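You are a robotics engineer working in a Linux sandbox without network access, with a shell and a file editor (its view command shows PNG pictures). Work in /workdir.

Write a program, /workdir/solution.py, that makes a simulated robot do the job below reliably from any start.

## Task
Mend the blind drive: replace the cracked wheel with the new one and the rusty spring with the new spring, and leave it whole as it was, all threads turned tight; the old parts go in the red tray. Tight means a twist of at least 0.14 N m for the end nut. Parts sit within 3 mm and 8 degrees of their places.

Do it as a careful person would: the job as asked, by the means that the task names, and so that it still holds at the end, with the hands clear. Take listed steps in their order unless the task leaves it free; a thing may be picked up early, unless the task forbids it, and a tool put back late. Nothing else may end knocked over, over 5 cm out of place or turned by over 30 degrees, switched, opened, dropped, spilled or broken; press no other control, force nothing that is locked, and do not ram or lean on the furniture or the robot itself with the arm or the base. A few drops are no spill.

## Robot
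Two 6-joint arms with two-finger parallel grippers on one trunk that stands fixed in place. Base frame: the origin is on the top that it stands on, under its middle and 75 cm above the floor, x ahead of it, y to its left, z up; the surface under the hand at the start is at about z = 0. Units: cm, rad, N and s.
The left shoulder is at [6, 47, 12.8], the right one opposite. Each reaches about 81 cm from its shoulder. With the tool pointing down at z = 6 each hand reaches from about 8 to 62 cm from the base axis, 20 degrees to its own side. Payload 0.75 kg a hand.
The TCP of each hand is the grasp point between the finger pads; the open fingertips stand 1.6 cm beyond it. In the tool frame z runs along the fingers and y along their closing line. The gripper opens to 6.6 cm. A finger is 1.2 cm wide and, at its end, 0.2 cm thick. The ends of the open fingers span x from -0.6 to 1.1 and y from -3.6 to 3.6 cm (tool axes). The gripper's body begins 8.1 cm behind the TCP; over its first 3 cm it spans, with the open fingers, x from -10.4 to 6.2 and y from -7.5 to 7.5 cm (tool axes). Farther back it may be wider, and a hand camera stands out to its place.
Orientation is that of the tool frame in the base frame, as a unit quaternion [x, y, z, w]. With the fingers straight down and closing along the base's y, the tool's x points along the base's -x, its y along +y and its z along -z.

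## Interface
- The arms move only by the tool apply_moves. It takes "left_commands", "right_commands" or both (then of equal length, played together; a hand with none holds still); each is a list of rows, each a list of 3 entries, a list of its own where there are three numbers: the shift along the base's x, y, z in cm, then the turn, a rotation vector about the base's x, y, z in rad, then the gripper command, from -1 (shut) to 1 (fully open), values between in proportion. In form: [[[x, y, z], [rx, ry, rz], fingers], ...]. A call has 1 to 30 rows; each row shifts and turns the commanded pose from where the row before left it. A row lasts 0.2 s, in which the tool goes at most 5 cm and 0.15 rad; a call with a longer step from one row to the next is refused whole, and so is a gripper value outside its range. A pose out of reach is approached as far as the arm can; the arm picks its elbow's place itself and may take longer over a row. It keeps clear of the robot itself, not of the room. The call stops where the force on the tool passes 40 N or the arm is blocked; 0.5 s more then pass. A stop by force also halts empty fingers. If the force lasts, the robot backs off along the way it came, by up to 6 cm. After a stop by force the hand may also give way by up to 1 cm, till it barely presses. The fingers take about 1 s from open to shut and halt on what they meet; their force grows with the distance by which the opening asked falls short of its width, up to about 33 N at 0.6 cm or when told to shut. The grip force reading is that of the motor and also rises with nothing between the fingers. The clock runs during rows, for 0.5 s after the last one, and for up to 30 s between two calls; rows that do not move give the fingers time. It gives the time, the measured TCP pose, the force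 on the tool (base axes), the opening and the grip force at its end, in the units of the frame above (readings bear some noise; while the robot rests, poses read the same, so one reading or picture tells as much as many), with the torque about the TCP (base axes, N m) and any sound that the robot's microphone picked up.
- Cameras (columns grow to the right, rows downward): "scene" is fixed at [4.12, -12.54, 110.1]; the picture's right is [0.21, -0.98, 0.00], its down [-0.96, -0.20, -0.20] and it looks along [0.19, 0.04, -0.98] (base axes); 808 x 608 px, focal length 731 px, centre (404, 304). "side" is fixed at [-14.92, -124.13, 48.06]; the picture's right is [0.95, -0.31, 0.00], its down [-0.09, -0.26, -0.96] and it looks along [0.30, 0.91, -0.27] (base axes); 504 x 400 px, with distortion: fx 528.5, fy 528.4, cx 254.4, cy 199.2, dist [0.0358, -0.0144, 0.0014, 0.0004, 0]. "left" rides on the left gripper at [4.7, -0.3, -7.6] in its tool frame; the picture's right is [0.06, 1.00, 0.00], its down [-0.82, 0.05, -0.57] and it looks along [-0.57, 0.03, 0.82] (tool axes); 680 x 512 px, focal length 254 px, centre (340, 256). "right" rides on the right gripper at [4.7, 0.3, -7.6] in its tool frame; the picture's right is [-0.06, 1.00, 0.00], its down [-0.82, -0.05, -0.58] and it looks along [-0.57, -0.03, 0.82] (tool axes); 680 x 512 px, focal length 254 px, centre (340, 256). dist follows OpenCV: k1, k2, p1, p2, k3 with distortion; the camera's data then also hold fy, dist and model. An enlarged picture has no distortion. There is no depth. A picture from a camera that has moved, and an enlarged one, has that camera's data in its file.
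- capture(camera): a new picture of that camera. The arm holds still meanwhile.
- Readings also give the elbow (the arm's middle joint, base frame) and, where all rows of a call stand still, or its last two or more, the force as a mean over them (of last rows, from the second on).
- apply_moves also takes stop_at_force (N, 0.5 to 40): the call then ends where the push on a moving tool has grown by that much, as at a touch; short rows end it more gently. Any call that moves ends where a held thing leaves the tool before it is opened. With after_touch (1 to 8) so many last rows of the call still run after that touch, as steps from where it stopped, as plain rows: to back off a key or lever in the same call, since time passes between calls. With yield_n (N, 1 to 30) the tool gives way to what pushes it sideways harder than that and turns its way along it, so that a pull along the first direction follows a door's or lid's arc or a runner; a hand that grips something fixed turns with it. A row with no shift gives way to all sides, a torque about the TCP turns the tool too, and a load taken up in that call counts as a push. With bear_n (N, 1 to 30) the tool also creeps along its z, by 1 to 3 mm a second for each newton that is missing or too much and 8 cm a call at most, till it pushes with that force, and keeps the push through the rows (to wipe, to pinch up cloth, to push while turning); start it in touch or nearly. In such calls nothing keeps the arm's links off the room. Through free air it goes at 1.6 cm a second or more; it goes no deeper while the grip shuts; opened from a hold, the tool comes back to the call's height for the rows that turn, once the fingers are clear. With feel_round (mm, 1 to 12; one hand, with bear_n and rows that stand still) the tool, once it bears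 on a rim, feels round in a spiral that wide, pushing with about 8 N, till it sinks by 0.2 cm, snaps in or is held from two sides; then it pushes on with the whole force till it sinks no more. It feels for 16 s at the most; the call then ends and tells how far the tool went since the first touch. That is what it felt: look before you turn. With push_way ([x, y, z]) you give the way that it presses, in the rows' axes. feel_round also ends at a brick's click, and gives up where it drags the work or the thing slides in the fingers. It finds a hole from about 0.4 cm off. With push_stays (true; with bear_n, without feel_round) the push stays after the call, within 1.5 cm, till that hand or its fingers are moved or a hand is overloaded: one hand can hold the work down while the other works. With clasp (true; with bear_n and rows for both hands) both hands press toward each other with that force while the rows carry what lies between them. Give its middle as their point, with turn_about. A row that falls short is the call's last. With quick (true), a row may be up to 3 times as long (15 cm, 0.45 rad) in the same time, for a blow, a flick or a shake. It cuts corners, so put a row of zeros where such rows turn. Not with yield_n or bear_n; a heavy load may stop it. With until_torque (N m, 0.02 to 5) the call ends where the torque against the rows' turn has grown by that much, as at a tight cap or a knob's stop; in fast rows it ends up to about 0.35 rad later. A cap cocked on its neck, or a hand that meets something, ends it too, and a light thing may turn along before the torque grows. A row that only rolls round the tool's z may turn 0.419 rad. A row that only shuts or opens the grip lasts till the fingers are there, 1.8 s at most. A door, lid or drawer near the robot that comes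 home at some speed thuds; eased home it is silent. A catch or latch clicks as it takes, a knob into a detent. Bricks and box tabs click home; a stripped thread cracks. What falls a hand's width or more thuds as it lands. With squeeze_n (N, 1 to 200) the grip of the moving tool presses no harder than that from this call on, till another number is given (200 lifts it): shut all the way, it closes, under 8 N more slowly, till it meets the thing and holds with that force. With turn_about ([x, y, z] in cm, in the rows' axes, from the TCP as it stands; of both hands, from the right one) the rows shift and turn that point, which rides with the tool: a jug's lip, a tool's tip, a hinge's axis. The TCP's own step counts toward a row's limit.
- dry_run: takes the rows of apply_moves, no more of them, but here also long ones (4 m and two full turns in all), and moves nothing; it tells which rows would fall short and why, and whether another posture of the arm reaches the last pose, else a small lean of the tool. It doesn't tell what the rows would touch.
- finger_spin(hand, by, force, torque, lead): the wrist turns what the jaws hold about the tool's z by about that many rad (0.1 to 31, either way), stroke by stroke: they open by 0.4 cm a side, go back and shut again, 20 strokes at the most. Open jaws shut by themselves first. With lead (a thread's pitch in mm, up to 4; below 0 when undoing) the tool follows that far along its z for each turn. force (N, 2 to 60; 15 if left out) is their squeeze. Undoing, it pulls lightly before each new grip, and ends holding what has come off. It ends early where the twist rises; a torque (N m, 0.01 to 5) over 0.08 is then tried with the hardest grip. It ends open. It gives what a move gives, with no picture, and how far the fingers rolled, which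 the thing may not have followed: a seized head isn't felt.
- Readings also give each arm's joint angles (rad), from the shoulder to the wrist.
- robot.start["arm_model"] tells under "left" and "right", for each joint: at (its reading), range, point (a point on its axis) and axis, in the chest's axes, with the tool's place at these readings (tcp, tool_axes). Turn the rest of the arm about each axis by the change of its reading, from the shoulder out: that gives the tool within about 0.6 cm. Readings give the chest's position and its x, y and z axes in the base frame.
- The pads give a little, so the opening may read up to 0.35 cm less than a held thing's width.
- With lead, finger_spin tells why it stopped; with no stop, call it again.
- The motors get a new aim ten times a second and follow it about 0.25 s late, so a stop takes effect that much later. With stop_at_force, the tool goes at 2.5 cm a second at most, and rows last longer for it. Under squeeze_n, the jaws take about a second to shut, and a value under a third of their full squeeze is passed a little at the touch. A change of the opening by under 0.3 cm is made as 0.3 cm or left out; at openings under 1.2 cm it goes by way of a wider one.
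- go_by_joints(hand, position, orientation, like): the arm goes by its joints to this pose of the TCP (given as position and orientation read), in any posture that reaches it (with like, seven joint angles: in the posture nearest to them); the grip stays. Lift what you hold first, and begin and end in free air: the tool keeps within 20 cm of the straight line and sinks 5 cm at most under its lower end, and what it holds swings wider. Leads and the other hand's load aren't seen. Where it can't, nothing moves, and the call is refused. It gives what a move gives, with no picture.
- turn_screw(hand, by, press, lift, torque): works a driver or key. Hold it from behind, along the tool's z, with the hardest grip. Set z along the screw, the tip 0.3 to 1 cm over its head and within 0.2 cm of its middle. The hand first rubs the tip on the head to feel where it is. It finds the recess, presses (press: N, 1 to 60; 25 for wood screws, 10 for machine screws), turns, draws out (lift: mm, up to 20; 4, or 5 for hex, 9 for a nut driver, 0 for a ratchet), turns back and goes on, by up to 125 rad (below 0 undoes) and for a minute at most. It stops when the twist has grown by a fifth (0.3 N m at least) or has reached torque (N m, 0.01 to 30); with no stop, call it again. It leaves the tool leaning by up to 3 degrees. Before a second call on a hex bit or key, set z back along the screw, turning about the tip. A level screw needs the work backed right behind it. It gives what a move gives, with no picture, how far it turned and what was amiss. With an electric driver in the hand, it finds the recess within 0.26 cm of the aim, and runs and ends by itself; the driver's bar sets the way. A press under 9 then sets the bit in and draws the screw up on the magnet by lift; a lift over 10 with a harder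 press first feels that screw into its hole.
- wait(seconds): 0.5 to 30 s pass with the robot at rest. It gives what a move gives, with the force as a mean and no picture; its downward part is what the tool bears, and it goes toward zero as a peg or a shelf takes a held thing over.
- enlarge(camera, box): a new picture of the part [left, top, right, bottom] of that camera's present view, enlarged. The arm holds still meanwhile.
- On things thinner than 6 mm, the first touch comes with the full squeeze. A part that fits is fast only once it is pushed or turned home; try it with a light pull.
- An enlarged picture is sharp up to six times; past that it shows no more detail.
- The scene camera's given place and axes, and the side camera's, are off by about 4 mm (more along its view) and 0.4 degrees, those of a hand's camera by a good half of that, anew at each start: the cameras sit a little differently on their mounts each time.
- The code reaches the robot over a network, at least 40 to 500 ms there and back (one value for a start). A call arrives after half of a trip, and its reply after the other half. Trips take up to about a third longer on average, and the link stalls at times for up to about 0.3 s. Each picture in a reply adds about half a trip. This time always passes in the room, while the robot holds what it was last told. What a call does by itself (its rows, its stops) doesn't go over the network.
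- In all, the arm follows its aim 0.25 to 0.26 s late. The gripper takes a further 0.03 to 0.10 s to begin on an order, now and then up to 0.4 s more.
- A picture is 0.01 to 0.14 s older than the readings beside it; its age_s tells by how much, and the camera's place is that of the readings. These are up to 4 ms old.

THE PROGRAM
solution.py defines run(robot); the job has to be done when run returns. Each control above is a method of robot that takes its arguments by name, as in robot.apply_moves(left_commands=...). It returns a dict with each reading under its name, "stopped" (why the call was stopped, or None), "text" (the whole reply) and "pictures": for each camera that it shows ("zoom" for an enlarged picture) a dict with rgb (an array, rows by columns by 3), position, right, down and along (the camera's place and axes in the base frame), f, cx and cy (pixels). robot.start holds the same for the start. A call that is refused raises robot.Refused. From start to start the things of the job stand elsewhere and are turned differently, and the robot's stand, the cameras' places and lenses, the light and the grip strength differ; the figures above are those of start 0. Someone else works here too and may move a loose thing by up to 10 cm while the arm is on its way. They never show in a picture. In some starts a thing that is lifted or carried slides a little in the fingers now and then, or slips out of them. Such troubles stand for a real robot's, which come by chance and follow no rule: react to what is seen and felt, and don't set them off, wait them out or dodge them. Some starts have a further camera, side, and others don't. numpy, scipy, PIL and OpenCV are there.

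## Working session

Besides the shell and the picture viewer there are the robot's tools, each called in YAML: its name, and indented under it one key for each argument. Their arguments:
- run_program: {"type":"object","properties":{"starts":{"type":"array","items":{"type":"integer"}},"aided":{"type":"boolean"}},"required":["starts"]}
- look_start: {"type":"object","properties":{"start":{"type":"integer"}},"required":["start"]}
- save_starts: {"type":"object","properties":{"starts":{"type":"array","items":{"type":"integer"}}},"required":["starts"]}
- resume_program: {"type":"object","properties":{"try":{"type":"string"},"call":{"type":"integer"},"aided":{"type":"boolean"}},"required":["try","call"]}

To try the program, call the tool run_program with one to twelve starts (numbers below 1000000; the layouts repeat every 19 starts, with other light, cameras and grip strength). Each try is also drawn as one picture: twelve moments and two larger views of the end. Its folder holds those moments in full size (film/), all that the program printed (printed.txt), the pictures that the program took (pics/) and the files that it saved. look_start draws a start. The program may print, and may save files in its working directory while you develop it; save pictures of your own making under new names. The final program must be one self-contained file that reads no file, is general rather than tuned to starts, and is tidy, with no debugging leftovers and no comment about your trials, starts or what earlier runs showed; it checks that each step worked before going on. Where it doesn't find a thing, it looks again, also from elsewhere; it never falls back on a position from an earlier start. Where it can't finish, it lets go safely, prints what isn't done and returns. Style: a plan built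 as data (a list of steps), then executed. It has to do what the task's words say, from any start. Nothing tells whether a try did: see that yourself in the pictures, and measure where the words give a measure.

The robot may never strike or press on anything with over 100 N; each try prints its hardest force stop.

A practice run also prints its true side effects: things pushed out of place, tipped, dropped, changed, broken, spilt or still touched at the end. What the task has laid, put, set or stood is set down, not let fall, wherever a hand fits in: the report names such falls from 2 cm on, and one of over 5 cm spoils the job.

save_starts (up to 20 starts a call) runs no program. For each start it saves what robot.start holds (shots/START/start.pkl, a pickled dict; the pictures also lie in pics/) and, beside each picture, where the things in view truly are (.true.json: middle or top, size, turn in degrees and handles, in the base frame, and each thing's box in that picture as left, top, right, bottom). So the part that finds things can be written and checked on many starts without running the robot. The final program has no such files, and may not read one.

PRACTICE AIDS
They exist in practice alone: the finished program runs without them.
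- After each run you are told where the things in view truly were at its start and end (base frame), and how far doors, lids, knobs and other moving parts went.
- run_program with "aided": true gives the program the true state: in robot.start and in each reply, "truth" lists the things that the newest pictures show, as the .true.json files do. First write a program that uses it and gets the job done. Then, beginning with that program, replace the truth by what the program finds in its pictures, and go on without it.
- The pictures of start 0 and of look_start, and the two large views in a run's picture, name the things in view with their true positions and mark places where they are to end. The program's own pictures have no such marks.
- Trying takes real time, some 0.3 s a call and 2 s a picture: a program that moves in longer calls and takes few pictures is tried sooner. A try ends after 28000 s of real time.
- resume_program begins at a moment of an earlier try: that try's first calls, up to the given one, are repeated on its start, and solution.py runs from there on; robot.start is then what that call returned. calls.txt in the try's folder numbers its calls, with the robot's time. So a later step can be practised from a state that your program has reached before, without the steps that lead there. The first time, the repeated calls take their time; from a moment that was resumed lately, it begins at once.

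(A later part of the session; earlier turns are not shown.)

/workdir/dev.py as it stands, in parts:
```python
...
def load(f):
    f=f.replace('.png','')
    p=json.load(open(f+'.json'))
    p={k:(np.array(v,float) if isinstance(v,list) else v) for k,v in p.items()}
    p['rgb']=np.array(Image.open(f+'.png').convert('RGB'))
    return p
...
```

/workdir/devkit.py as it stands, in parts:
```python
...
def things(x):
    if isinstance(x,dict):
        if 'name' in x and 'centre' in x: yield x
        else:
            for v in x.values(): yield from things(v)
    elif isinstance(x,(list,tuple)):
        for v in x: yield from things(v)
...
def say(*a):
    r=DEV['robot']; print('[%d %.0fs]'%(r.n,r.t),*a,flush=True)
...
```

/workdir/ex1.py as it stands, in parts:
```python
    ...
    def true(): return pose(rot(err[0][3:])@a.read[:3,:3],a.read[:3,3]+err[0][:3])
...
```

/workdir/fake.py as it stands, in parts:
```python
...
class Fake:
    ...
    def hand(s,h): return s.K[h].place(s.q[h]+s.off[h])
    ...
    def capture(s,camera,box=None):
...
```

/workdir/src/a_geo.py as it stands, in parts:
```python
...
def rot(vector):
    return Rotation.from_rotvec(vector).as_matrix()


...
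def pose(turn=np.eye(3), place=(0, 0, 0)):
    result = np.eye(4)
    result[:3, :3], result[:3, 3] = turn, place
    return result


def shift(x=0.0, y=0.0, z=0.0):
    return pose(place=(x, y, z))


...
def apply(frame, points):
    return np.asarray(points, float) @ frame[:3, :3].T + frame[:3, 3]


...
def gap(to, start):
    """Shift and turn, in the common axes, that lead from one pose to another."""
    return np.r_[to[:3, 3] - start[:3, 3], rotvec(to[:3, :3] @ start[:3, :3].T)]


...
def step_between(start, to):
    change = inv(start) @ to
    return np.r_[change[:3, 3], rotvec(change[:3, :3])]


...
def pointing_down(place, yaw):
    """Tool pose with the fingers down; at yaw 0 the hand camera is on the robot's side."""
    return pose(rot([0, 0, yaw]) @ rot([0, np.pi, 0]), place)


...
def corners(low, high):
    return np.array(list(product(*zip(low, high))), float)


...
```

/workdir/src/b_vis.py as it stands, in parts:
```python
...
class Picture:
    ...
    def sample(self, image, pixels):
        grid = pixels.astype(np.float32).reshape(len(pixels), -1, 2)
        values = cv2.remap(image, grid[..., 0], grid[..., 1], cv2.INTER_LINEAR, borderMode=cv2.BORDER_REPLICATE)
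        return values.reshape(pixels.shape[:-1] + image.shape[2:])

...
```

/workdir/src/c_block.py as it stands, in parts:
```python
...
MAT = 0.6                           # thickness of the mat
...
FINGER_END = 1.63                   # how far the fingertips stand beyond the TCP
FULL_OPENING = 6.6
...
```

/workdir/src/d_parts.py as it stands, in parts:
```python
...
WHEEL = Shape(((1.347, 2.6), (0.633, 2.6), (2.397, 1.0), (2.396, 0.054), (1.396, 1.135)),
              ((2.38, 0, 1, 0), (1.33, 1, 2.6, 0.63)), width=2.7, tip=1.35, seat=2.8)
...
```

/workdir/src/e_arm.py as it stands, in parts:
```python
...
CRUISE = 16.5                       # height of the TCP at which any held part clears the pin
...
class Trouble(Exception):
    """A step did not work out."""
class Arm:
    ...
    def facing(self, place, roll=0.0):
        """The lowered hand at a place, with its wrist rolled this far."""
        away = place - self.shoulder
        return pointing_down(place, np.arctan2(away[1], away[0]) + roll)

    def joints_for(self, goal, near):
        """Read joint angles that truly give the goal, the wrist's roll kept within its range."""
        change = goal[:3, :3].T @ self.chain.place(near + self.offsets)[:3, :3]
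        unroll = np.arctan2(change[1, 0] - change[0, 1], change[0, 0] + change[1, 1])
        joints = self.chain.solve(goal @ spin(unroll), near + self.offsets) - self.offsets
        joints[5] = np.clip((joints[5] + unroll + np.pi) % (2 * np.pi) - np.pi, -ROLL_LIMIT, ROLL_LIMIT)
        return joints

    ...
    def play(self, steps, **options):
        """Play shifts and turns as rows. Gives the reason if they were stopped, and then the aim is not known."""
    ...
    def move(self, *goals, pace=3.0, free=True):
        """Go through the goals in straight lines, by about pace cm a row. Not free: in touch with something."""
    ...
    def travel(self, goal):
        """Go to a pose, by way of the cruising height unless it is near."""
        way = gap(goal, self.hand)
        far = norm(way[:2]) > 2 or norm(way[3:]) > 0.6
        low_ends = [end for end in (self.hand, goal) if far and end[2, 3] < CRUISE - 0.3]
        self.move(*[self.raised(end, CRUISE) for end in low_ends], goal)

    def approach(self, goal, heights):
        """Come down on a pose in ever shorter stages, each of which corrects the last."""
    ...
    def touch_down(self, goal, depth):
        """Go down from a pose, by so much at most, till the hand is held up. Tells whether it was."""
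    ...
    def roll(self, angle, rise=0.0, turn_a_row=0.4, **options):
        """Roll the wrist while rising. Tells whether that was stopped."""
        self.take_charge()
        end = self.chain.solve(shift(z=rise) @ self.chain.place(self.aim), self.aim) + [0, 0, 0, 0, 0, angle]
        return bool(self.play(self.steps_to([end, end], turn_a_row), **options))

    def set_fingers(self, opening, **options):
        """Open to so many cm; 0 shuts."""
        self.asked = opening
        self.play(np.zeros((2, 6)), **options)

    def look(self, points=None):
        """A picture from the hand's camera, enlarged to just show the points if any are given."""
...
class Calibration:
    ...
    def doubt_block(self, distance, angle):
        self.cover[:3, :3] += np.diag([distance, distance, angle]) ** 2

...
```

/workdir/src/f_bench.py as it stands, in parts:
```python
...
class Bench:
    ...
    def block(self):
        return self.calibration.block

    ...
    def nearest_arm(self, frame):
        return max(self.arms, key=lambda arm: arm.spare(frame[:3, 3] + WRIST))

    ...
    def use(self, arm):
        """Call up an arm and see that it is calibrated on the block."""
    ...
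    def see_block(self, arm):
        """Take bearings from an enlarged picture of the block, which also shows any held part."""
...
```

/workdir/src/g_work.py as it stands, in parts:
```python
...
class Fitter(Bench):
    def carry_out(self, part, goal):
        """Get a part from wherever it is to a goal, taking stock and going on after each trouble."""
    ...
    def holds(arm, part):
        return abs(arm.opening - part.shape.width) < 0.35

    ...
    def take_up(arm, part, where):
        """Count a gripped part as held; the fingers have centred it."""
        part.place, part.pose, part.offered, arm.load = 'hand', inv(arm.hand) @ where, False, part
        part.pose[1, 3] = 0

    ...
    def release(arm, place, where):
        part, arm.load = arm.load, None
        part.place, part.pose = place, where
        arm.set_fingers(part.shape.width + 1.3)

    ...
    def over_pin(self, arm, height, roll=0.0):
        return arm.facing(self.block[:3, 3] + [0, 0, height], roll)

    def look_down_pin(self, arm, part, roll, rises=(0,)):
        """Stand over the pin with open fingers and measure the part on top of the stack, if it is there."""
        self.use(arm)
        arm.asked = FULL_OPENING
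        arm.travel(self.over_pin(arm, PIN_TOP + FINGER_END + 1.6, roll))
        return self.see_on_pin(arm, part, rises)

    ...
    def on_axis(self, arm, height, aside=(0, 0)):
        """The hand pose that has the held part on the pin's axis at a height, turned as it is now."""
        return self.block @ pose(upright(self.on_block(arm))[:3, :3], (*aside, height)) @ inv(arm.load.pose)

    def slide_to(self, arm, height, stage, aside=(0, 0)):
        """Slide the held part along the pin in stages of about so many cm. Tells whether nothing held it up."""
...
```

```bash
cd /workdir; cat runs/017_start28/printed.txt | cut -c1-220; echo; cat runs/018_start28/printed.txt | cut -c1-260
```

```text
[201 318s] slow [('chain g', 3.9, -60.0, 0), ('cracked', 6.2, -61.0, 0)] [0.3, -1.8, -3.9]
[212 335s] twist [('chain g', 3.9, 19.0, 0), ('cracked', 5.6, 19.0, 1)] [2.3, -1.8, -2.9]
[223 354s] spin [('chain g', 3.9, 18.0, 0), ('cracked', 6.6, -113.0, 1)] [2.9, -3.5, -3.3]
[237 380s] soft [('chain g', 3.9, 18.0, 0), ('cracked', 6.1, -113.0, 0)] [-1.7, 0.5, -3.9]
[250 393s] fast [('chain g', 3.9, 18.0, 0), ('cracked', 6.1, -109.0, 0)] [-1.4, 0.8, -2.0]
[259 404s] error Refused('row 1 steps farther than a row can; nothing moved')
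[271 425s] slow [('chain g', 3.9, 18.0, 0), ('cracked', 6.3, -108.0, 0)] [0.5, -2.6, -1.4]
[282 442s] twist [('chain g', 4.7, 91.0, 10), ('cracked', 6.0, -28.0, 1)] [0.7, -1.5, -5.2]
[293 460s] spin [('chain g', 3.9, 90.0, 0), ('cracked', 6.7, -160.0, 0)] [3.5, -6.9, -1.1]
[305 484s] soft [('chain g', 3.9, 90.0, 0), ('cracked', 6.2, -160.0, 0)] [-0.4, -0.5, -2.7]
[316 495s] fast [('chain g', 3.9, 90.0, 0), ('cracked', 6.0, -161.0, 1)] [-0.5, -0.5, -2.6]
[326 507s] error Refused('row 1 steps farther than a row can; nothing moved')
[335 525s] slow [('chain g', 3.9, 92.0, 0), ('cracked', 6.3, -154.0, 0)] [-1.1, 0.2, -3.5]
[347 544s] twist [('chain g', 5.2, 167.0, 1), ('cracked', 6.0, -73.0, 1)] [-2.6, 0.5, -0.9]
[359 562s] spin [('chain g', 5.5, 36.0, 0), ('cracked', 6.4, 156.0, 0)] [4.8, -4.5, -2.8]
[374 590s] soft [('chain g', 3.9, 37.0, 0), ('cracked', 6.5, 157.0, 0)] [-0.5, -0.7, -2.4]
[386 602s] fast [('chain g', 5.4, 37.0, 0), ('cracked', 6.3, 157.0, 0)] [-0.6, -0.5, -3.4]
[396 614s] error Refused('row 1 steps farther than a row can; nothing moved')
[407 635s] slow [('chain g', 3.9, 38.0, 0), ('cracked', 6.2, 159.0, 0)] [-1.3, 0.1, -3.1]
[418 652s] twist [('chain g', 3.9, 38.0, 0), ('cracked', 5.7, -120.0, 1)] [-0.2, -1.1, -2.5]
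[431 672s] spin [('chain g', 5.1, -103.0, 1), ('cracked', 5.9, 107.0, 1)] [1.1, -3.7, -0.4]
[445 697s] soft [('chain g', 3.9, -102.0, 0), ('cracked', 6.2, 108.0, 1)] [-1.9, 0.5, -3.2]
[457 710s] fast [('chain g', 5.4, -101.0, 0), ('cracked', 6.3, 109.0, 0)] [1.0, 1.2, -3.3]
[466 720s] error Refused('row 1 steps farther than a row can; nothing moved')
[476 740s] slow [('chain g', 3.9, -74.0, 0), ('cracked', 6.5, 136.0, 0)] [-1.1, 0.4, -2.6]
[487 757s] twist [('chain g', 3.9, -74.0, 0), ('cracked', 5.6, -143.0, 0)] [1.5, -1.9, -2.3]
[498 775s] spin [('chain g', 4.5, 139.0, 1), ('cracked', 5.4, 79.0, 1)] [2.0, -4.8, -3.7]
[511 799s] soft [('chain g', 3.9, 140.0, 0), ('cracked', 6.4, 80.0, 0)] [0.0, -1.8, -3.4]
[525 814s] fast [('chain g', 3.9, 140.0, 0), ('cracked', 6.3, 82.0, 0)] [-1.4, 0.5, -4.3]
[535 825s] error Refused('row 1 steps farther than a row can; nothing moved')

[198 315s] high grip [ 0.01 -0.11  0.19] [('chain g', [37.3, 5.3, 5.6], -62.0, 0), ('cracked', [37.3, 5.3, 6.4], -62.0, 0)] [-3.1, 2.0, -3.8] hand [ 0.02 -0.1   7.7 ]
[200 321s]    CLING; waited [('chain g', [37.3, 5.2, 5.7], -62.0, 0), ('cracked', [37.3, 5.2, 6.6], -62.0, 0)] [-3.3, 1.1, -2.3] hand [ 0.02 -0.1   7.7 ]
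[202 323s]    recentred [('chain g', [37.3, 5.2, 5.7], -62.0, 0), ('cracked', [37.3, 5.2, 6.6], -62.0, 0)] [0.7, -3.2, -0.5] hand [ 0.05 -0.07  7.87]
[213 344s] low grip [ 0.03 -0.11 -0.32] [('chain g', [37.3, 5.3, 5.4], -63.0, 1), ('cracked', [37.4, 5.3, 6.2], -63.0, 1)] [-1.2, -1.0, -2.8] hand [ 0.02 -0.07  6.99]
[215 351s]    CLING; waited [('chain g', [37.4, 5.3, 5.6], -63.0, 1), ('cracked', [37.4, 5.2, 6.4], -63.0, 1)] [-1.9, -1.2, -2.2] hand [ 0.02 -0.07  6.99]
[217 354s]    recentred [('chain g', [37.4, 5.3, 5.5], -63.0, 0), ('cracked', [37.4, 5.3, 6.3], -63.0, 0)] [2.8, -7.4, 0.0] hand [ 0.07 -0.07  7.09]
[230 377s] side+ grip [-0.11 -0.1   0.07] [('chain g', [37.3, 5.2, 3.9], -64.0, 0), ('cracked', [37.4, 5.2, 6.5], -65.0, 0)] [-2.9, 2.9, -4.2] hand [-0.1  -0.09  7.64]
[242 399s] side- grip [-0.07 -0.1   0.09] [('chain g', [37.3, 5.2, 3.9], -63.0, 0), ('cracked', [37.4, 5.2, 6.5], -65.0, 0)] [0.8, 0.0, -2.7] hand [-0.08 -0.08  7.71]
[254 421s] highsoft grip [ 0.01 -0.05  0.33] [('chain g', [37.4, 5.2, 3.9], -63.0, 0), ('cracked', [37.4, 5.2, 6.3], -66.0, 0)] [-1.7, 0.8, -3.3] hand [ 0.08 -0.03  7.76]
[267 443s] high grip [-0.2  -0.1   0.17] [('chain g', [37.4, 5.2, 3.9], -63.0, 0), ('cracked', [37.4, 5.2, 6.4], -66.0, 1)] [-1.8, 0.5, -3.1] hand [-0.12 -0.07  7.59]
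[279 464s] low grip [ 0.01 -0.06 -0.32] [('chain g', [37.4, 5.2, 3.9], -63.0, 0), ('cracked', [37.4, 5.2, 6.3], -68.0, 0)] [-1.3, 0.1, -3.1] hand [ 0.01 -0.01  7.04]
[292 487s] side+ grip [ 0.02 -0.03  0.22] [('chain g', [37.4, 5.2, 3.9], -63.0, 0), ('cracked', [37.4, 5.2, 6.3], -68.0, 1)] [-1.3, 0.8, -3.4] hand [ 0.1  -0.02  7.57]
[307 512s] side- grip [ 0.   -0.1   0.06] [('chain g', [37.4, 5.2, 3.9], -63.0, 0), ('cracked', [37.4, 5.3, 6.7], -70.0, 0)] [-0.4, 0.7, -2.3] hand [-0.03 -0.05  7.87]
[318 533s] highsoft grip [-0.14 -0.04  0.29] [('chain g', [37.4, 5.2, 3.9], -63.0, 0), ('cracked', [37.4, 5.2, 6.6], -71.0, 0)] [-2.4, 1.1, -3.3] hand [-0.11  0.01  7.97]
[331 555s] high grip [-0.07 -0.07  0.18] [('chain g', [37.4, 5.2, 3.9], -63.0, 0), ('cracked', [37.5, 5.2, 6.4], -71.0, 0)] [-3.0, 2.0, -2.1] hand [-0.08 -0.02  7.68]
[342 576s] low grip [-0.   -0.03 -0.33] [('chain g', [37.4, 5.2, 3.9], -63.0, 0), ('cracked', [37.4, 5.3, 6.2], -70.0, 0)] [2.5, -1.8, -1.6] hand [-0.02 -0.04  7.04]
[354 598s] side+ grip [ 0.08 -0.03  0.27] [('chain g', [37.5, 5.2, 3.9], -61.0, 0), ('cracked', [37.5, 5.2, 6.3], -69.0, 1)] [-2.2, 0.8, -4.2] hand [0.18 0.   7.66]
[366 619s] side- grip [-0.17 -0.08 -0.08] [('chain g', [37.5, 5.3, 3.9], -61.0, 0), ('cracked', [37.4, 5.2, 6.8], -67.0, 0)] [-0.1, 1.3, -1.9] hand [-0.13 -0.09  7.84]
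[380 644s] highsoft grip [-0.06 -0.08  0.38] [('chain g', [37.5, 5.2, 3.9], -61.0, 0), ('cracked', [37.5, 5.2, 6.4], -68.0, 1)] [-0.5, -0.4, -2.5] hand [-0.08 -0.01  7.89]
[391 664s] high grip [-0.13 -0.06  0.09] [('chain g', [37.5, 5.2, 3.9], -61.0, 0), ('cracked', [37.5, 5.2, 6.4], -68.0, 0)] [-0.7, -0.3, -2.8] hand [-0.1  -0.01  7.62]
[405 688s] low grip [ 0.2  -0.02 -0.28] [('chain g', [37.5, 5.2, 3.9], -61.0, 0), ('cracked', [37.5, 5.2, 6.2], -68.0, 0)] [-2.1, 0.6, -2.0] hand [0.19 0.03 6.97]
[418 711s] side+ grip [ 0.02 -0.02  0.06] [('chain g', [37.5, 5.2, 3.9], -62.0, 0), ('cracked', [37.5, 5.2, 6.5], -68.0, 0)] [-1.5, -0.7, -2.5] hand [0.03 0.02 7.71]
[430 732s] side- grip [ 0.05 -0.07  0.19] [('chain g', [37.5, 5.2, 3.9], -62.0, 0), ('cracked', [37.5, 5.2, 6.8], -67.0, 0)] [0.4, 2.4, -3.2] hand [ 0.07 -0.05  8.07]
[442 754s] highsoft grip [-0.17 -0.05  0.11] [('chain g', [37.5, 5.2, 3.9], -62.0, 0), ('cracked', [37.5, 5.2, 6.4], -66.0, 0)] [-1.4, 0.1, -2.6] hand [-0.11 -0.02  7.55]
[454 775s] high grip [-0.01 -0.07  0.26] [('chain g', [37.5, 5.2, 3.9], -61.0, 0), ('cracked', [37.5, 5.2, 6.3], -66.0, 0)] [-0.9, 0.5, -3.2] hand [ 0.02 -0.03  7.67]
[468 799s] low grip [-0.09 -0.04 -0.3 ] [('chain g', [37.5, 5.2, 3.9], -61.0, 0), ('cracked', [37.6, 5.2, 6.6], -67.0, 0)] [0.7, -1.0, -2.6] hand [-0.03 -0.01  7.4 ]
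[481 822s] side+ grip [ 0.03 -0.07  0.1 ] [('chain g', [37.5, 5.2, 3.9], -62.0, 0), ('cracked', [37.6, 5.1, 6.2], -67.0, 0)] [-2.5, -0.3, -3.9] hand [ 0.12 -0.02  7.37]
[493 844s] side- grip [-0.17 -0.07 -0.17] [('chain g', [37.5, 5.2, 3.9], -62.0, 0), ('cracked', [37.6, 5.1, 6.8], -66.0, 0)] [-1.7, 2.6, -3.1] hand [-0.14 -0.03  7.72]
[506 867s] highsoft grip [-0.09 -0.05  0.41] [('chain g', [37.5, 5.2, 3.9], -62.0, 0), ('cracked', [37.6, 5.1, 6.7], -66.0, 0)] [-2.5, 1.2, -3.0] hand [-0.07 -0.03  8.15]
[516 886s] high grip [-0.07 -0.07  0.16] [('chain g', [37.6, 5.2, 3.9], -62.0, 0), ('cracked', [37.6, 5.1, 6.4], -68.0, 0)] [0.3, -3.1, -2.1] hand [-0.02 -0.07  7.68]
[528 908s] low grip [-0.02 -0.07 -0.32] [('chain g', [37.6, 5.2, 3.9], -62.0, 0), ('cracked', [37.6, 5.2, 6.6], -70.0, 0)] [-0.9, 0.5, -3.4] hand [-0.03 -0.02  7.33]
[540 929s] side+ grip [-0.05 -0.13 -0.24] [('chain g', [37.6, 5.2, 3.9], -62.0, 0), ('cracked', [37.6, 5.1, 6.6], -70.0, 0)] [-1.6, 1.9, -2.7] hand [0.   0.   7.45]
[552 952s] side- grip [-0.04 -0.08  0.06] [('chain g', [37.6, 5.2, 3.9], -62.0, 0), ('cracked', [37.6, 5.1, 6.4], -70.0, 0)] [0.2, -0.2, -2.7] hand [-0.05 -0.07  7.57]
[563 973s] highsoft grip [-0.01 -0.04  0.18] [('chain g', [37.6, 5.2, 3.9], -62.0, 0), ('cracked', [37.6, 5.1, 6.3], -69.0, 1)] [-2.4, 2.1, -3.5] hand [0.03 0.01 7.56]
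[575 993s] high grip [-0.02 -0.05  0.38] [('chain g', [37.6, 5.2, 3.9], -62.0, 0), ('cracked', [37.6, 5.1, 6.4], -69.0, 0)] [-1.8, 1.6, -2.9] hand [ 0.01 -0.01  7.82]
[586 1014s] low grip [ 0.02 -0.04 -0.38] [('chain g', [37.6, 5.2, 3.9], -62.0, 0), ('cracked', [37.7, 5.1, 6.3], -69.0, 1)] [0.3, -0.9, -0.5] hand [ 0.06 -0.    7.08]
[599 1037s] side+ grip [-0.1  -0.06  0.17] [('chain g', [37.7, 5.1, 3.9], -62.0, 0), ('cracked', [37.7, 5.1, 6.4], -69.0, 1)] [1.6, -2.1, -1.7] hand [-0.07 -0.03  7.67]
[609 1056s] side- grip [-0.15 -0.08 -0.12] [('chain g', [37.7, 5.1, 3.9], -62.0, 0), ('cracked', [37.6, 5.1, 6.7], -68.0, 0)] [1.6, -1.6, -4.1] hand [-0.21 -0.05  7.74]
[620 1077s] highsoft grip [-0.16 -0.09  0.1 ] [('chain g', [37.7, 5.1, 3.9], -62.0, 0), ('cracked', [37.7, 5.1, 6.6], -67.0, 0)] [-0.7, 0.5, -2.9] hand [-0.1  -0.    7.84]
```

```bash
cd /workdir; python3 - <<'E'
import json,glob
f=sorted(glob.glob('shots/0/pics/*scene*.true.json'))
print(f)
print(json.dumps(json.load(open(f[0])),indent=0)[:5000].replace('\n',' '))
E
grep -n "leave_guard" -A22 old/src_016/g_work.py | head -60; tail -30 runs/019_start244/printed.txt
```

```text
['shots/0/pics/000_scene.true.json']
{ "time_s": 0.0, "things": [ { "name": "blind bracket block", "centre": [ 37.3, 15.5, 5.8 ], "size": [ 14.0, 10.0, 10.3 ], "yaw": -89.0, "tilt": 0, "foot_top_z": [ 0.6, 10.9 ], "box": [ 213, 165, 318, 246 ] }, { "name": "chain guard", "centre": [ 37.3, 15.5, 3.9 ], "size": [ 5.7, 5.7, 1.5 ], "yaw": -89.0, "tilt": 0, "foot_top_z": [ 3.1, 4.6 ], "box": [ 244, 182, 283, 220 ] }, { "name": "new wheel", "centre": [ 13.9, 19.0, 1.8 ], "size": [ 4.8, 4.8, 2.6 ], "yaw": -159.0, "tilt": 14, "foot_top_z": [ -0.2, 3.8 ], "box": [ 189, 330, 223, 363 ] }, { "name": "new spring", "centre": [ 26.2, -0.7, 1.5 ], "size":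 [ 1.8, 1.8, 1.8 ], "yaw": 13.0, "tilt": 0, "foot_top_z": [ 0.6, 2.4 ], "box": [ 347, 289, 359, 303 ] }, { "name": "tube adapter", "centre": [ 37.3, 15.5, 6.5 ], "size": [ 3.6, 3.6, 3.6 ], "yaw": -89.0, "tilt": 0, "foot_top_z": [ 4.8, 8.3 ], "box": [ 246, 181, 275, 210 ] }, { "name": "brass collar", "centre": [ 37.3, 15.5, 8.8 ], "size": [ 2.6, 2.6, 0.9 ], "yaw": -89.0, "tilt": 0, "foot_top_z": [ 8.3, 9.2 ], "box": [ 252, 187, 267, 199 ] }, { "name": "end nut", "centre": [ 37.3, 15.5, 10.0 ], "size": [ 2.9, 2.9, 1.4 ], "yaw": -89.0, "tilt": 0, "foot_top_z": [ 9.3, 10.7 ], "box": [ 245, 175, 267, 197 ] }, { "name": "cracked wheel", "centre": [ 37.3, 15.5, 4.7 ], "size": [ 4.8, 4.8, 2.6 ], "yaw": -89.0, "tilt": 0, "foot_top_z": [ 3.4, 6.0 ], "box": [ 247, 186, 280, 215 ] }, { "name": "red tray", "top": [ 19.6, -28.3, 1.0 ], "size": [ 12.2, 9.2 ], "yaw": -93.0 }, { "name": "square bowl", "centre": [ 48.3, 55.8, 17.1 ], "size": [ 9.4, 9.4, 4.4 ], "yaw": -68.0, "tilt": 0, "foot_top_z": [ 14.9, 19.3 ] }, { "name": "square bowl", "centre": [ 54.0, -44.1, 2.2 ], "size": [ 9.4, 9.4, 4.4 ], "yaw": -82.0, "tilt": 0, "foot_top_z": [ 0.0, 4.4 ], "box": [ 637, 147, 700, 207 ] }, { "name": "wire rack", "centre": [ 52.0, 63.8, 8.6 ], "size": [ 33.0, 21.1, 17.1 ], "yaw": -80.0, "tilt": 0, "foot_top_z": [ 0.0, 17.1 ], "box": [ 57, 0, 112, 129 ] }, { "name": "square bowl", "centre": [ 45.4, 68.5, 17.2 ], "size": [ 9.4, 9.4, 4.4 ], "yaw": -86.0, "tilt": 179, "foot_top_z": [ 14.9, 19.5 ] }, { "name": "red tray", "centre": [ 19.6, -28.3, 1.7 ], "size": [ 13.0, 10.0, 2.2 ], "yaw": -93.0, "tilt": 0, "foot_top_z": [ 0.6, 2.8 ], "box": [ 475, 333, 576, 420 ] }, { "name": "square bowl", "centre": [ 54.8, 69.9, 17.1 ], "size": [ 9.4, 9.4, 4.4 ], "yaw": -71.0, "tilt": 180, "foot_top_z": [ 14.9, 19.3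 ] } ] }
192:    def leave_guard(self, arm):
193-        """Raise the held wheel out of the chain guard. If that clings, twist it off just above its place."""
194-        arm.move(self.on_axis(arm, WHEEL.seat + 1.6), pace=0.04, free=False)
195-        for _ in range(4):
196-            self.slide_to(arm, WHEEL.seat + 4.5, 2)
197-            if self.see_guard(arm):
198-                return
199-            self.slide_to(arm, WHEEL.seat + 1.5, 2)
200-            for twist in (1, -1.8, 0.8):
201-                arm.roll(twist)
202-        self.lower_to_seat(arm)
203-        raise Trouble('the chain guard comes up with it')
204-
205-    def take_off_pin(self, arm, part):
206-        if part.shape is NUT:
207-            self.unscrew(arm, part)
208-        else:
209-            if not self.look_down_pin(arm, part, 0):
210-                raise Trouble('it is not seen on the pin')
211-            height = max(part.shape.seat, part.pose[2, 3] - 0.15)
212-            self.grip(arm, part, self.over_pin(arm, height + part.shape.hold), (2.2, 1, 0.3, 0))
213-            self.take_up(arm, part, self.block @ shift(z=height))
214-        if part.shape is WHEEL:
215:            self.leave_guard(arm)
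216-        self.slide_to(arm, CRUISE - MAT - part.shape.hold, 2)
217-        self.calibration.doubt_block(0.15, 0.01)
218-        self.see_in_hand(arm)
219-
220-    def put_on_pin(self, arm):
221-        part = arm.load
222-        part.offered = True
223-        arm.travel(self.hand_for(arm, part, self.block @ shift(z=CRUISE - MAT - part.shape.hold)))
224-        self.check_hold(arm)
225-        self.see_in_hand(arm)
226-        for height in (1.3, 0.7):
227-            arm.move(self.on_axis(arm, PIN_TOP + height), pace=0.8)
228-        self.see_in_hand(arm)
229-        arm.approach(self.on_axis(arm, PIN_TOP), (0.5, 0.3, 0.2))
230-        self.lower_to_seat(arm)
231-
232-    # ------------------------------------------------------------ the nut
233-
234-    def grip_nut(self, arm, nut, roll, first):
235-        """Centre the hand on the pin with the wrist rolled this far, and shut it on the nut."""
236-        if first:
237-            seen = self.look_down_pin(arm, nut, roll, NUT.seat - nut.pose[2, 3] + NUT.run * np.array([0, 0.5, 1]))
[112 189s] tube adapter pin -> table
[125 208s] tube adapter hand -> table
[136 223s] rusty spring pin -> tray
[149 242s] rusty spring hand -> tray
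[160 257s] rusty spring table -> tray
[175 282s] rusty spring hand -> tray
[187 299s] cracked wheel pin -> tray
cracked wheel: the chain guard comes up with it
[221 352s] cracked wheel likely pin -> tray
[223 353s] cracked wheel pin -> tray
cracked wheel: the chain guard comes up with it
[253 396s] cracked wheel likely pin -> tray
[255 397s] cracked wheel pin -> tray
cracked wheel: the chain guard comes up with it
[285 439s] cracked wheel likely pin -> tray
[287 440s] cracked wheel pin -> tray
cracked wheel: the chain guard comes up with it
[318 485s] cracked wheel likely pin -> tray
[320 486s] cracked wheel pin -> tray
cracked wheel: the chain guard comes up with it
[350 529s] cracked wheel likely pin -> tray
[352 530s] cracked wheel pin -> tray
cracked wheel: the chain guard comes up with it
[383 575s] cracked wheel likely pin -> tray
[385 577s] cracked wheel pin -> tray
cracked wheel: the chain guard comes up with it
[416 621s] cracked wheel likely pin -> tray
[418 622s] cracked wheel pin -> tray
cracked wheel: the chain guard comes up with it
gave up on the cracked wheel. Not done: put the cracked wheel in the tray; fit the new wheel; fit the new spring; put the tube adapter back; put the brass collar back; put the end nut back; turn the end nut tight.
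```

```bash
cd /workdir; sed -n 1,75p src/a_geo.py; cat build.py; sed -n 1,200p fake.py | head -120
```

```text
"""Mend the blind drive: strip the pin, bin the old wheel and spring, rebuild it with the new ones.

Lengths are in cm and angles in rad. Poses are 4 x 4 matrices. The origin of a part is the
middle of its underside; that of the block is where the pin's axis meets the mat.
"""
from dataclasses import dataclass
from itertools import product

import cv2
import numpy as np
from numpy.linalg import inv, norm
from scipy.spatial import cKDTree
from scipy.spatial.transform import Rotation


# ---------------------------------------------------------------- geometry

def rot(vector):
    return Rotation.from_rotvec(vector).as_matrix()


def rotvec(matrix):
    return Rotation.from_matrix(matrix).as_rotvec()


def pose(turn=np.eye(3), place=(0, 0, 0)):
    result = np.eye(4)
    result[:3, :3], result[:3, 3] = turn, place
    return result


def shift(x=0.0, y=0.0, z=0.0):
    return pose(place=(x, y, z))


def spin(angle):
    return pose(rot([0, 0, angle]))


def apply(frame, points):
    return np.asarray(points, float) @ frame[:3, :3].T + frame[:3, 3]


def unit(vectors):
    return vectors / (norm(vectors, axis=-1, keepdims=True) + 1e-12)


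def gap(to, start):
    """Shift and turn, in the common axes, that lead from one pose to another."""
    return np.r_[to[:3, 3] - start[:3, 3], rotvec(to[:3, :3] @ start[:3, :3].T)]


def nudged(frame, step):
    """The frame after a shift and turn in its own axes."""
    return frame @ pose(rot(step[3:]), step[:3])


def step_between(start, to):
    change = inv(start) @ to
    return np.r_[change[:3, 3], rotvec(change[:3, :3])]


def between(start, to, share):
    step = gap(to, start) * share
    return pose(rot(step[3:]) @ start[:3, :3], start[:3, 3] + step[:3])


def pointing_down(place, yaw):
    """Tool pose with the fingers down; at yaw 0 the hand camera is on the robot's side."""
    return pose(rot([0, 0, yaw]) @ rot([0, np.pi, 0]), place)


def tilt_of(frame):
    return np.arccos(np.clip(frame[2, 2], -1, 1))

import sys,glob
fs=sys.argv[1:] or sorted(glob.glob('/workdir/src/[a-y]_*.py'))
src='\n\n'.join(open(f).read().rstrip('\n')+'\n' for f in fs)
open('/workdir/solution.py','w').write(src)
compile(src,'solution.py','exec')
# offline stand-in: fake.py start [event ...]; events: move:NAME:call:dx:dy  slip:NAME:z  slide:NAME
import sys,os,shutil,types,time; sys.path.insert(0,'/workdir')
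from lib import *
rng=np.random.default_rng(int(os.environ.get('SEED',0)))
def ring(r,z,d=0,n=40):
    t=np.arange(n)*2*np.pi/n; R=r+d*np.cos(10*t); return np.c_[R*np.cos(t),R*np.sin(t),z+0*t]
def rect(x0,x1,y0,y1,z): return np.array([(x0,y0,z),(x1,y0,z),(x1,y1,z),(x0,y1,z)],float)
def loft(lo,hi,ilo=None,ihi=None):
    F=[[hi]+([ihi] if ihi is not None else []),[lo]+([ilo] if ilo is not None else [])]
    for a,b in((lo,hi),(ilo,ihi)):
        if a is not None: F+=[[np.array([a[k-1],a[k],b[k],b[k-1]])] for k in range(len(a))]
    return F
def tube(r,l,h,b=0): return loft(ring(r,l),ring(r,h),*((ring(b,l),ring(b,h)) if b else ()))
def box(x0,x1,y0,y1,l,h): return loft(rect(x0,x1,y0,y1,l),rect(x0,x1,y0,y1,h))
MESH={WHEEL:tube(2.397,.05,1,.633)+tube(1.347,1,2.6,.633),SPRING:tube(.88,.26,1.6,.68),ADAPTER:loft(ring(1.809,0),ring(1.768,3.5),ring(1.45,0),ring(.647,3.5)),
 COLLAR:tube(1.298,.03,.85,.626),NUT:loft(ring(1.408,.085,.08,80),ring(1.313,1.415,.075,80),ring(.429,.085),ring(.429,1.4))}
COL={'cracked wheel':(150,145,105),'new wheel':(170,185,200),'rusty spring':(80,50,40),'new spring':(130,150,160),'tube adapter':(105,120,128),'brass collar':(130,120,55),'end nut':(50,58,62)}
BLOCK=[(box(-6.94,6.94,-4.94,4.94,0.06,2.13),(40,52,72)),(box(-3.587,3.587,-3.594,4.125,2.45,2.46)+box(-3.587,3.587,4.125,4.389,2.2,4.458)+box(-5.776,5.776,-.795,.795,2.42,2.428),(110,125,140)),
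 (tube(2.844,2.5,3.914,2.5),(170,185,195)),(tube(.6,2.5,8.4)+tube(.42,8.4,10.17)+tube(.304,10.17,10.28),(140,155,170))]
TRAY=loft(rect(-6.5,6.5,-5,5,0),rect(-6.5,6.5,-5,5,2.2),rect(-6.1,6.1,-4.6,4.6,0),rect(-6.1,6.1,-4.6,4.6,2.2))+box(-6.1,6.1,-4.6,4.6,0,.4)
def render(cam,f,c,size,things):
    W,H=size; im=np.full((H,W,3),(130,148,166),np.float32); Z=np.full((H,W),1e9,np.float32); V=inv(cam); L=V[:3,:3]@unit(np.array([.3,.2,1.]))
    for T,faces,col in things:
        M=V@T
        for face in faces:
            P=[apply(M,p) for p in face]
            if P[0][:,2].min()<1:
                if len(P)>1 or P[0][:,2].max()<1: continue
                Q=[]
                for a,b in zip(np.roll(P[0],1,0),P[0]):
                    if (a[2]<1)!=(b[2]<1): Q.append(a+(b-a)*(1-a[2])/(b[2]-a[2]))
                    if b[2]>=1: Q.append(b)
                P=[np.array(Q)]
            px=[c+f*p[:,:2]/p[:,2:] for p in P]; lo=np.maximum(np.floor(px[0].min(0)),0).astype(int); hi=np.minimum(np.ceil(px[0].max(0))+1,size).astype(int)
            if (hi<=lo).any(): continue
            k=len(P[0]); n=unit(np.cross(P[0][k//3]-P[0][0],P[0][2*k//3]-P[0][0])); m=np.zeros((hi[1]-lo[1],hi[0]-lo[0]),np.uint8)
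            cv2.fillPoly(m,[np.round((p-lo)*16).astype(np.int32) for p in px],1,8,4)
            d=(n@P[0][0])/(n[0]*(np.arange(lo[0],hi[0])-c[0])[None]/f+n[1]*(np.arange(lo[1],hi[1])-c[1])[:,None]/f+n[2]+1e-9)
            z=Z[lo[1]:hi[1],lo[0]:hi[0]]; ok=(m>0)&(d<z)&(d>0); z[ok]=d[ok]; im[lo[1]:hi[1],lo[0]:hi[0]][ok]=np.array(col)*(.5+.5*abs(n@L))
    return im
class Fake:
    class Refused(Exception): pass
    def __init__(s,i,events):
        s.start=start(i); s.n=0; s.t=0; s.pics=0; s.events=[e.split(':') for e in events]; s.A={h:Arm(s,h) for h in('left','right')}
        s.K={h:a.chain for h,a in s.A.items()}; s.q={h:a.joints for h,a in s.A.items()}; s.cmd={h:s.K[h].tool for h in s.K}; s.g={h:6.6 for h in s.K}; s.held={h:None for h in s.K}
        s.off={h:rng.normal(size=6)*np.radians([.6,.6,.6,2.5,2.5,2]) for h in s.K}; s.twist=0
        s.T={'block':trT(i,'blind bracket block'),'tray':trT(i,'red tray')}; s.shape={n:sh for n,sh,_,_ in PARTS}
        try: s.mat=trT(i,'green work board')
        except IndexError: s.mat=shift(28.2,-.7)@spin(np.radians(-93))
        for n,sh,_,on in PARTS:
            if on: s.T[n]=s.T['block']@shift(z=sh.seat)
            else: s.T[n]=shift(*tr(i,n)['centre'][:2],0); s.T[n][2,3]=s.support(n,s.T[n])
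        if tr(i,'new wheel')['tilt']>5: s.T['new wheel']=s.T['new wheel']@pose(rot([0,-.24,0]))
        s.turned=0.
    def hand(s,h): return s.K[h].place(s.q[h]+s.off[h])
    def support(s,n,T):
        b=(inv(s.T['block'])@T)[:3,3]; r=norm(b[:2])
        if r<.3: return MAT+s.shape[n].seat+(NUT.run if n=='end nut' else 0)
        if r<1.5 and b[2]>9: return MAT+PIN_TOP
        if (abs((inv(s.T['tray'])@T)[:2,3])<(6,4.5)).all(): return 1.
        return MAT*(abs((inv(s.mat)@T)[:2,3])<(35,15)).all()
    def engaged(s): return s.turned<NUT.run/PITCH*2*np.pi
    def step(s,h):
        K=s.K[h]; a=K.solve(s.cmd[h],s.q[h]); assert abs(a[5])<3.054 and a[2]>.1 and a[0]<1.34,(a,s.cmd[h]); old=s.q[h]
        a=K.solve(s.cmd[h]@pose(rot(rng.normal(size=3)*.002)),a)-np.array([0,-18,-8,0,-2,0])*1e-3; b=np.array([6.5,11,8,2,2,6])*1e-3
        s.q[h]=np.clip(old,a-b,a+b); s.twist=0
        if s.held[h]:
            n,G=s.held[h]; T=s.hand(h)@G; want=max(s.support(n,T),T[2,3]); d=(s.q[h]-old)[5]
            on=norm((T-s.T['block'])[:2,3])<.5
            if n=='end nut' and on and (s.engaged() or d<-.02 and T[2,3]<MAT+NUT.seat+NUT.run+.1):
                if s.turned+d<-.5: d=-.5-s.turned; s.q[h][5]=old[5]+d; s.twist=.4+min((old[5]+d-a[5])*15,.3)
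                s.turned=min(s.turned+d,NUT.run/PITCH*2*np.pi+.01); s.twist=s.twist or -np.sign(d)*(.07+max(-s.turned,0)*.66); want=MAT+NUT.seat+s.turned*PITCH/2/np.pi
            if abs(want-T[2,3])>1e-6: s.q[h]=K.solve(shift(z=want-T[2,3])@K.place(s.q[h]),s.q[h])
            s.T[n]=s.hand(h)@G
            if n=='end nut' and s.engaged(): s.T[n]=shift(*s.T['block'][:2,3],want)@upright(pose(s.T[n][:3,:3]))
            for e in s.events:
                if e[0]=='slip' and e[1]==n and s.T[n][2,3]>float(e[2]) and (len(e)<4 or not on):
                    s.events.remove(e); s.drop(h,1.5*(not on)); s.g[h]=0; print('** slip',n,s.T[n][:3,3]); return 'a held thing left the tool'
                if e[0]=='slide' and e[1]==n and s.T[n][2,3]>12: s.events.remove(e); s.held[h]=(n,shift(.1,0,.3)@pose(rot([0,.15,0]))@G); print('** slide',n)
        H=s.hand(h); assert H[2,3]>1.3,H
        P=np.vstack([apply(s.T['block'],BLOCK_POINTS),apply(s.T['tray'],TRAY_POINTS),TRUNK_POINTS]); p=apply(inv(H),P)
        if norm((H-s.T['block'])[:2,3])>1 and min(norm(p-np.clip(p,*bx),axis=1).min() for bx in gripper_boxes(s.g[h]))<1e-6: print('!! touch',h,s.n,H[:3,3])
        if norm(s.hand('left')[:3,3]-s.hand('right')[:3,3])<20: print('!! hands close',s.n)
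    def drop(s,h,scatter=0):
        n,G=s.held[h]; s.held[h]=None; T=upright(s.T[n]); T[:2,3]+=rng.normal(size=2)*scatter
        if not(n=='end nut' and s.engaged()):
            z=s.support(n,T)
            if T[2,3]-z>.5: print('!! fall',n,round(T[2,3]-z,1))
            T[2,3]=z
        if norm((T-s.T['block'])[:2,3])<.3: T[:2,3]=s.T['block'][:2,3]
        s.T[n]=T
    def fingers(s,h,o):
        if s.held[h]:
            if o>s.g[h]: s.drop(h); s.g[h]=o
            return
        s.g[h]=o
        for n,sh in s.shape.items():
            G=inv(s.hand(h))@s.T[n]
            if o<sh.width and abs(G[0,3])<.6 and abs(G[1,3])<.8 and abs(G[2,3]-sh.hold)<.4:
                if abs(G[:2,3]).max()>.25: print('!! off-centre grip',n,G[:3,3])
                G[1,3]=0; s.held[h]=(n,G); s.g[h]=sh.width
    def reply(s,stopped=None):
        s.n+=1; r=dict(stopped=stopped,text='',time_s=s.t)
        for e in list(s.events):
            if e[0]=='move' and s.n>=int(e[2]):
                s.events.remove(e); M=shift(float(e[3]),float(e[4])); print('** moved',e)
                for n in s.shape:
                    if n!=e[1] and e[1] in('block','tray') and norm((s.T[n]-s.T[e[1]])[:2,3])<5 and s.T[n][2,3]<11 and not any(x and x[0]==n for x in s.held.values()): s.T[n]=M@s.T[n]
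                s.T[e[1]]=M@s.T[e[1]]
        for h in s.K:
            T=s.K[h].place(s.q[h]); q=s.q[h]
            r.update({h+'_position':T[:3,3],h+'_orientation':Rotation.from_matrix(T[:3,:3]).as_quat(),h+'_joint angles':np.insert(q*s.K[h].signs,2,0),h+'_opening':s.g[h],h+'_wrist_torque':(-T[:3,2]*s.twist).tolist(),h+'_wrist_force':[0,0,0],h+'_gripper_force':0,h+'_elbow':s.elbow(h)})
        return r
    def elbow(s,h):
        K=s.K[h]; F=np.eye(4)
        for k in(0,1): R=rot(K.axes[k]*(s.q[h]-K.rest)[k]); F=F@pose(R,K.points[k]-R@K.points[k])
        return apply(F,K.points[2])
    def apply_moves(s,left_commands=None,right_commands=None,**k):
        assert set(k)<={'squeeze_n','until_torque'}
        for h,rows in(('left',left_commands),('right',right_commands)):
```

```bash
cd /workdir; cat > ex10.py <<'E'
import random
def about(point,v): return shift(*point)@pose(rot(v))@shift(*-np.array(point))
def run(robot):
    F=Fitter(robot); robot=F.robot
    for n in('end nut','brass collar','tube adapter','rusty spring'): F.carry_out(F.parts[n],'table')
    a=F.nearest_arm(F.block); w=F.parts['cracked wheel']; S=WHEEL.seat
    rng=random.Random(int(F.block[0,3]*1e4))
    def square():
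        return min((step_between(a.facing(F.block[:3,3]),F.block@pointing_down((0,0,0),y))[5] for y in(np.pi/2,-np.pi/2)),key=abs)
    def roll0():
        return min(((lambda h:a.joints_for(h,a.joints)[5])(F.block@pointing_down((0,0,6),y)) for y in(np.pi/2,-np.pi/2)),key=abs)
    def level(z):
        return min((F.block@pointing_down((0,0,z),y) for y in(np.pi/2,-np.pi/2)),key=lambda h:abs(a.joints_for(h,a.joints)[5]))
    def truth(tag):
        r=robot.capture(camera=a.side); T={t['name']:t for t in things(r.get('truth'))}
        if 'chain guard' not in T: say('RES',tag,'?'); return True
        g,c=T['chain guard'],T['cracked wheel']; up=g['centre'][2]>4.05
        say('RES',tag,'CLING' if up else 'free','rel %d'%((c['yaw']-g['yaw']+15)%30-15),'g',g['centre'],g['yaw'],g['tilt'],'w',c['centre'],c['yaw'],c['tilt'],'F',robot.last[a.side+'_wrist_force'])
        return up
    def mv(*g,pace=.5): a.move(*g,pace=pace,free=False)
    def at(h,aside=(0,0)): return F.on_axis(a,h,aside)
    def tilt(h,v):
        H=at(h); return about(F.block[:3,3]+[0,0,h+1.15],H[:3,:3]@np.array(v))@H
    def put(press=True):
        if press: a.touch_down(at(S+.15),.3)
        else: mv(at(S+.5)); mv(at(S+.2))
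        F.release(a,'pin',shift(z=S))
    def take(rising,squeeze):
        a.asked=4.1
        if rising: a.move(level(S+WHEEL.hold+.4),level(S+WHEEL.hold-.15),pace=.8); a.move(level(S+WHEEL.hold+.15),pace=.3)
        else: a.approach(level(S+WHEEL.hold),(.5,0))
        h=a.hand; a.set_fingers(0,squeeze_n=squeeze); say('   grip sank %.2f'%(h-a.hand)[2,3],robot.last[a.side+'_wrist_force'])
        if not F.holds(a,w): raise Trouble('missed')
        F.take_up(a,w,F.block@shift(z=S))
    def slow(): mv(at(S+.7),pace=.04); mv(at(S+2))
    def side():
        t=rng.uniform(0,6.28); return .3*np.array([np.cos(t),np.sin(t)])
    def tiltlift():
        s=rng.choice((-1,1)); mv(at(S+.4),tilt(S+.4,[.07*s,0,0]),tilt(S+1.3,[.07*s,0,0]),at(S+2),pace=.3)
    def cone():
        mv(at(S+.5),*[tilt(S+.5,[.08*np.cos(t),.08*np.sin(t),0]) for t in np.arange(13)*np.pi/6],at(S+.5),at(S+2),pace=.4)
    def tiltroll():
        s=rng.choice((-1,1)); mv(at(S+.5),tilt(S+.5,[.07*s,0,0])); a.roll(.2,0,.1); a.roll(-.2,0,.1); mv(at(S+2))
    def sideroll():
        mv(at(S+.5),at(S+.5,side())); a.roll(.2,0,.1); a.roll(-.2,0,.1); mv(at(S+2))
    def sidelift():
        s=side(); mv(at(S+.4),at(S+.4,s),at(S+1.3,s),at(S+2),pace=.3)
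    def regrip(): put(); take(True,6); slow()
    def letfall(): put(False); take(True,6); slow()
    def pushguard():
        put(); a.set_fingers(FULL_OPENING); H=level(3.2+FINGER_END); a.approach(H,(1.2,.4,0)); a.set_fingers(0,squeeze_n=10); say('   guard width',a.opening)
        H=a.hand; mv(H@shift(y=.3),H@shift(y=-.3),H,pace=.2); a.set_fingers(FULL_OPENING); a.move(level(S+WHEEL.hold+.4)); take(False,20); mv(at(S+2))
    def bridge():
        put(); a.set_fingers(5.6); H=level(0); s=rng.choice((-1,1)); y=H[:3,1]*s
        tips=F.block[:3,3]+y*.75+[0,0,3.78]
        H=about(tips,np.cross([0,0,1],y)*.12)@pose(H[:3,:3],tips+[0,0,FINGER_END])
        a.approach(H,(.9,.3,0)); a.set_fingers(0,squeeze_n=15); say('   bridge width',a.opening,gap(a.hand,H)[:3])
        mv(a.hand@shift(x=.25),pace=.2); a.set_fingers(5.6); a.move(shift(z=.7)@a.hand,level(S+WHEEL.hold+.4)); take(False,20); mv(at(S+2))
    def shake():
        mv(at(S+.9)); a.play([[0,0,z,0,0,r] for z,r in[(.8,.4),(0,0),(-.8,-.4),(0,0)]*3],quick=True); mv(at(S+2))
    def arm_it():
        a.touch_down(at(S+.15),.3); mv(shift(z=-.3)@a.hand); a.roll(-np.copysign(.7,a.joints[5]-roll0()),0,.1); mv(at(S+2),pace=1)
    F.look_down_pin(a,w,roll0()); a.approach(level(S+WHEEL.hold),(2.2,1)); take(True,6); slow(); cling=truth('first')
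    modes=[tiltlift,cone,tiltroll,sideroll,sidelift,regrip,letfall,pushguard,bridge,shake]; todo=[]; k=0
    while robot.n<520:
        try:
            if a.load is None: a.set_fingers(4.1); a.move(level(S+WHEEL.hold+1.2)); take(False,20); mv(at(S+2)); cling=truth('again')
            if not cling: a.set_fingers(0,squeeze_n=20); arm_it(); cling=truth('arm'); continue
            if not todo: todo=rng.sample(modes,len(modes))
            m=todo.pop(); m(); cling=truth(m.__name__); k+=1
            if k%3==0: F.calibration.doubt_block(.15,.01); F.see_block(a)
            if not F.holds(a,w): raise Trouble('lost')
        except Exception as e:
            say('error',repr(e)); a.load=None; a.set_fingers(5)
            if F.block is None: return
    if not cling:
        F.slide_to(a,CRUISE-MAT-WHEEL.hold,2); F.carry_out(w,'table'); F.use(a); a.travel(F.over_pin(a,14)@shift(x=3)); a.look(apply(F.block,corners((-3,-3,2.5),(3,3,4))))
E
python3 build.py src/[a-y]_*.py devkit.py ex10.py; sed -n 120,200p fake.py
```

```text
        for h,rows in(('left',left_commands),('right',right_commands)):
            if rows is None: continue
            assert 1<=len(rows)<=30; json.dumps(rows); s.t+=.8
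            for d,w,g in rows:
                assert norm(d)<=5 and (norm(w)<=.15 or norm(w)<=.419 and norm(np.cross(w,s.cmd[h][:3,2]))<.002) and -1<=g<=1,(d,w,g)
                s.cmd[h]=pose(rot(w)@s.cmd[h][:3,:3],s.cmd[h][:3,3]+d); s.fingers(h,3.3*(g+1)); stop=s.step(h); s.t+=.2
                if s.twist>k.get('until_torque',9)+.07: stop='torque'
                if stop: s.cmd[h]=s.K[h].place(s.q[h]); return s.reply(stop)
        return s.reply()
    def go_by_joints(s,hand,position,orientation): s.cmd[hand]=pose(Rotation.from_quat(orientation).as_matrix(),position); s.step(hand); return s.reply()
    def wait(s,**k): return s.reply()
    def capture(s,camera,box=None):
        d=dict(s.start['pictures'][camera]); size=np.array(d['rgb'].shape[1::-1]); s.n+=1; s.pics+=1
        if camera in s.K:
            T=s.K[camera].place(s.q[camera])@inv(s.A[camera].told_mount); d.update(position=T[:3,3],right=T[:3,0],down=T[:3,1],along=T[:3,2]); cam=s.hand(camera)@inv(s.A[camera].mount)
        else: cam=shift(.6,-.6)@Picture.of(d).camera
        if box:
            b=np.array(box,float); assert (b[:2]>=0).all() and (b[2:]<=size).all(); k=(size/(b[2:]-b[:2])).min(); size=np.round((b[2:]-b[:2])*k).astype(int)
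            d.update(f=d['f']*k,cx=(d['cx']-b[0])*k,cy=(d['cy']-b[1])*k)
        things=[(s.mat,globals()['box'](-35,35,-15,15,0,.6),(57,83,77)),(s.T['tray'],TRAY,(115,42,40)),(np.eye(4),tube(5.5,0,5),(70,75,85))]+[(s.T['block'],m,c) for m,c in BLOCK]+[(s.T[n],MESH[sh],COL[n]) for n,sh in s.shape.items()]
        from scipy.spatial import ConvexHull
        for h,a in s.A.items():
            for B in [apply(s.hand(h),(b-b.mean(0))*.93+b.mean(0)) for b in finger_bodies(s.g[h])]+([] if h==camera else [np.vstack([p+corners((-3,)*3,(3,)*3) for p in pq]) for W in [[a.shoulder,s.elbow(h),apply(s.hand(h),(0,0,-20)),apply(s.hand(h),(0,0,-10))]] for pq in zip(W,W[1:])]):
                things.append((np.eye(4),[[B[t]] for t in ConvexHull(B).simplices],(35,38,42)))
        im=render(cam,2*d['f'],np.array([d['cx'],d['cy']])*2-.5,size*2,things); im=cv2.resize(im,None,fx=.5,fy=.5,interpolation=cv2.INTER_AREA)
        d['rgb']=np.clip(im+rng.normal(size=im.shape),0,255).astype(np.uint8)
        return dict(pictures={camera:d,'zoom':d})
    enlarge=capture
if __name__=='__main__':
    out='/tmp/fk'+sys.argv[1]; shutil.rmtree(out,ignore_errors=True); os.makedirs(out); os.chdir(out)
    m=types.ModuleType('sol'); sys.modules['sol']=m; exec(compile(open('/workdir/solution.py').read(),'/workdir/solution.py','exec'),m.__dict__)
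    f=Fake(int(sys.argv[1]),sys.argv[2:]); t0=time.time(); m.run(f)
    print('calls',f.n,'pictures',f.pics,'sim %.0f s'%f.t,'real %.0f s'%(time.time()-t0),'nut turned %.2f'%f.turned)
    print('; '.join('%s %s'%(n,(inv(f.T['tray' if n[0] in'cr' else 'block'])@f.T[n])[:3,3].round(2)) for n in f.shape))
```

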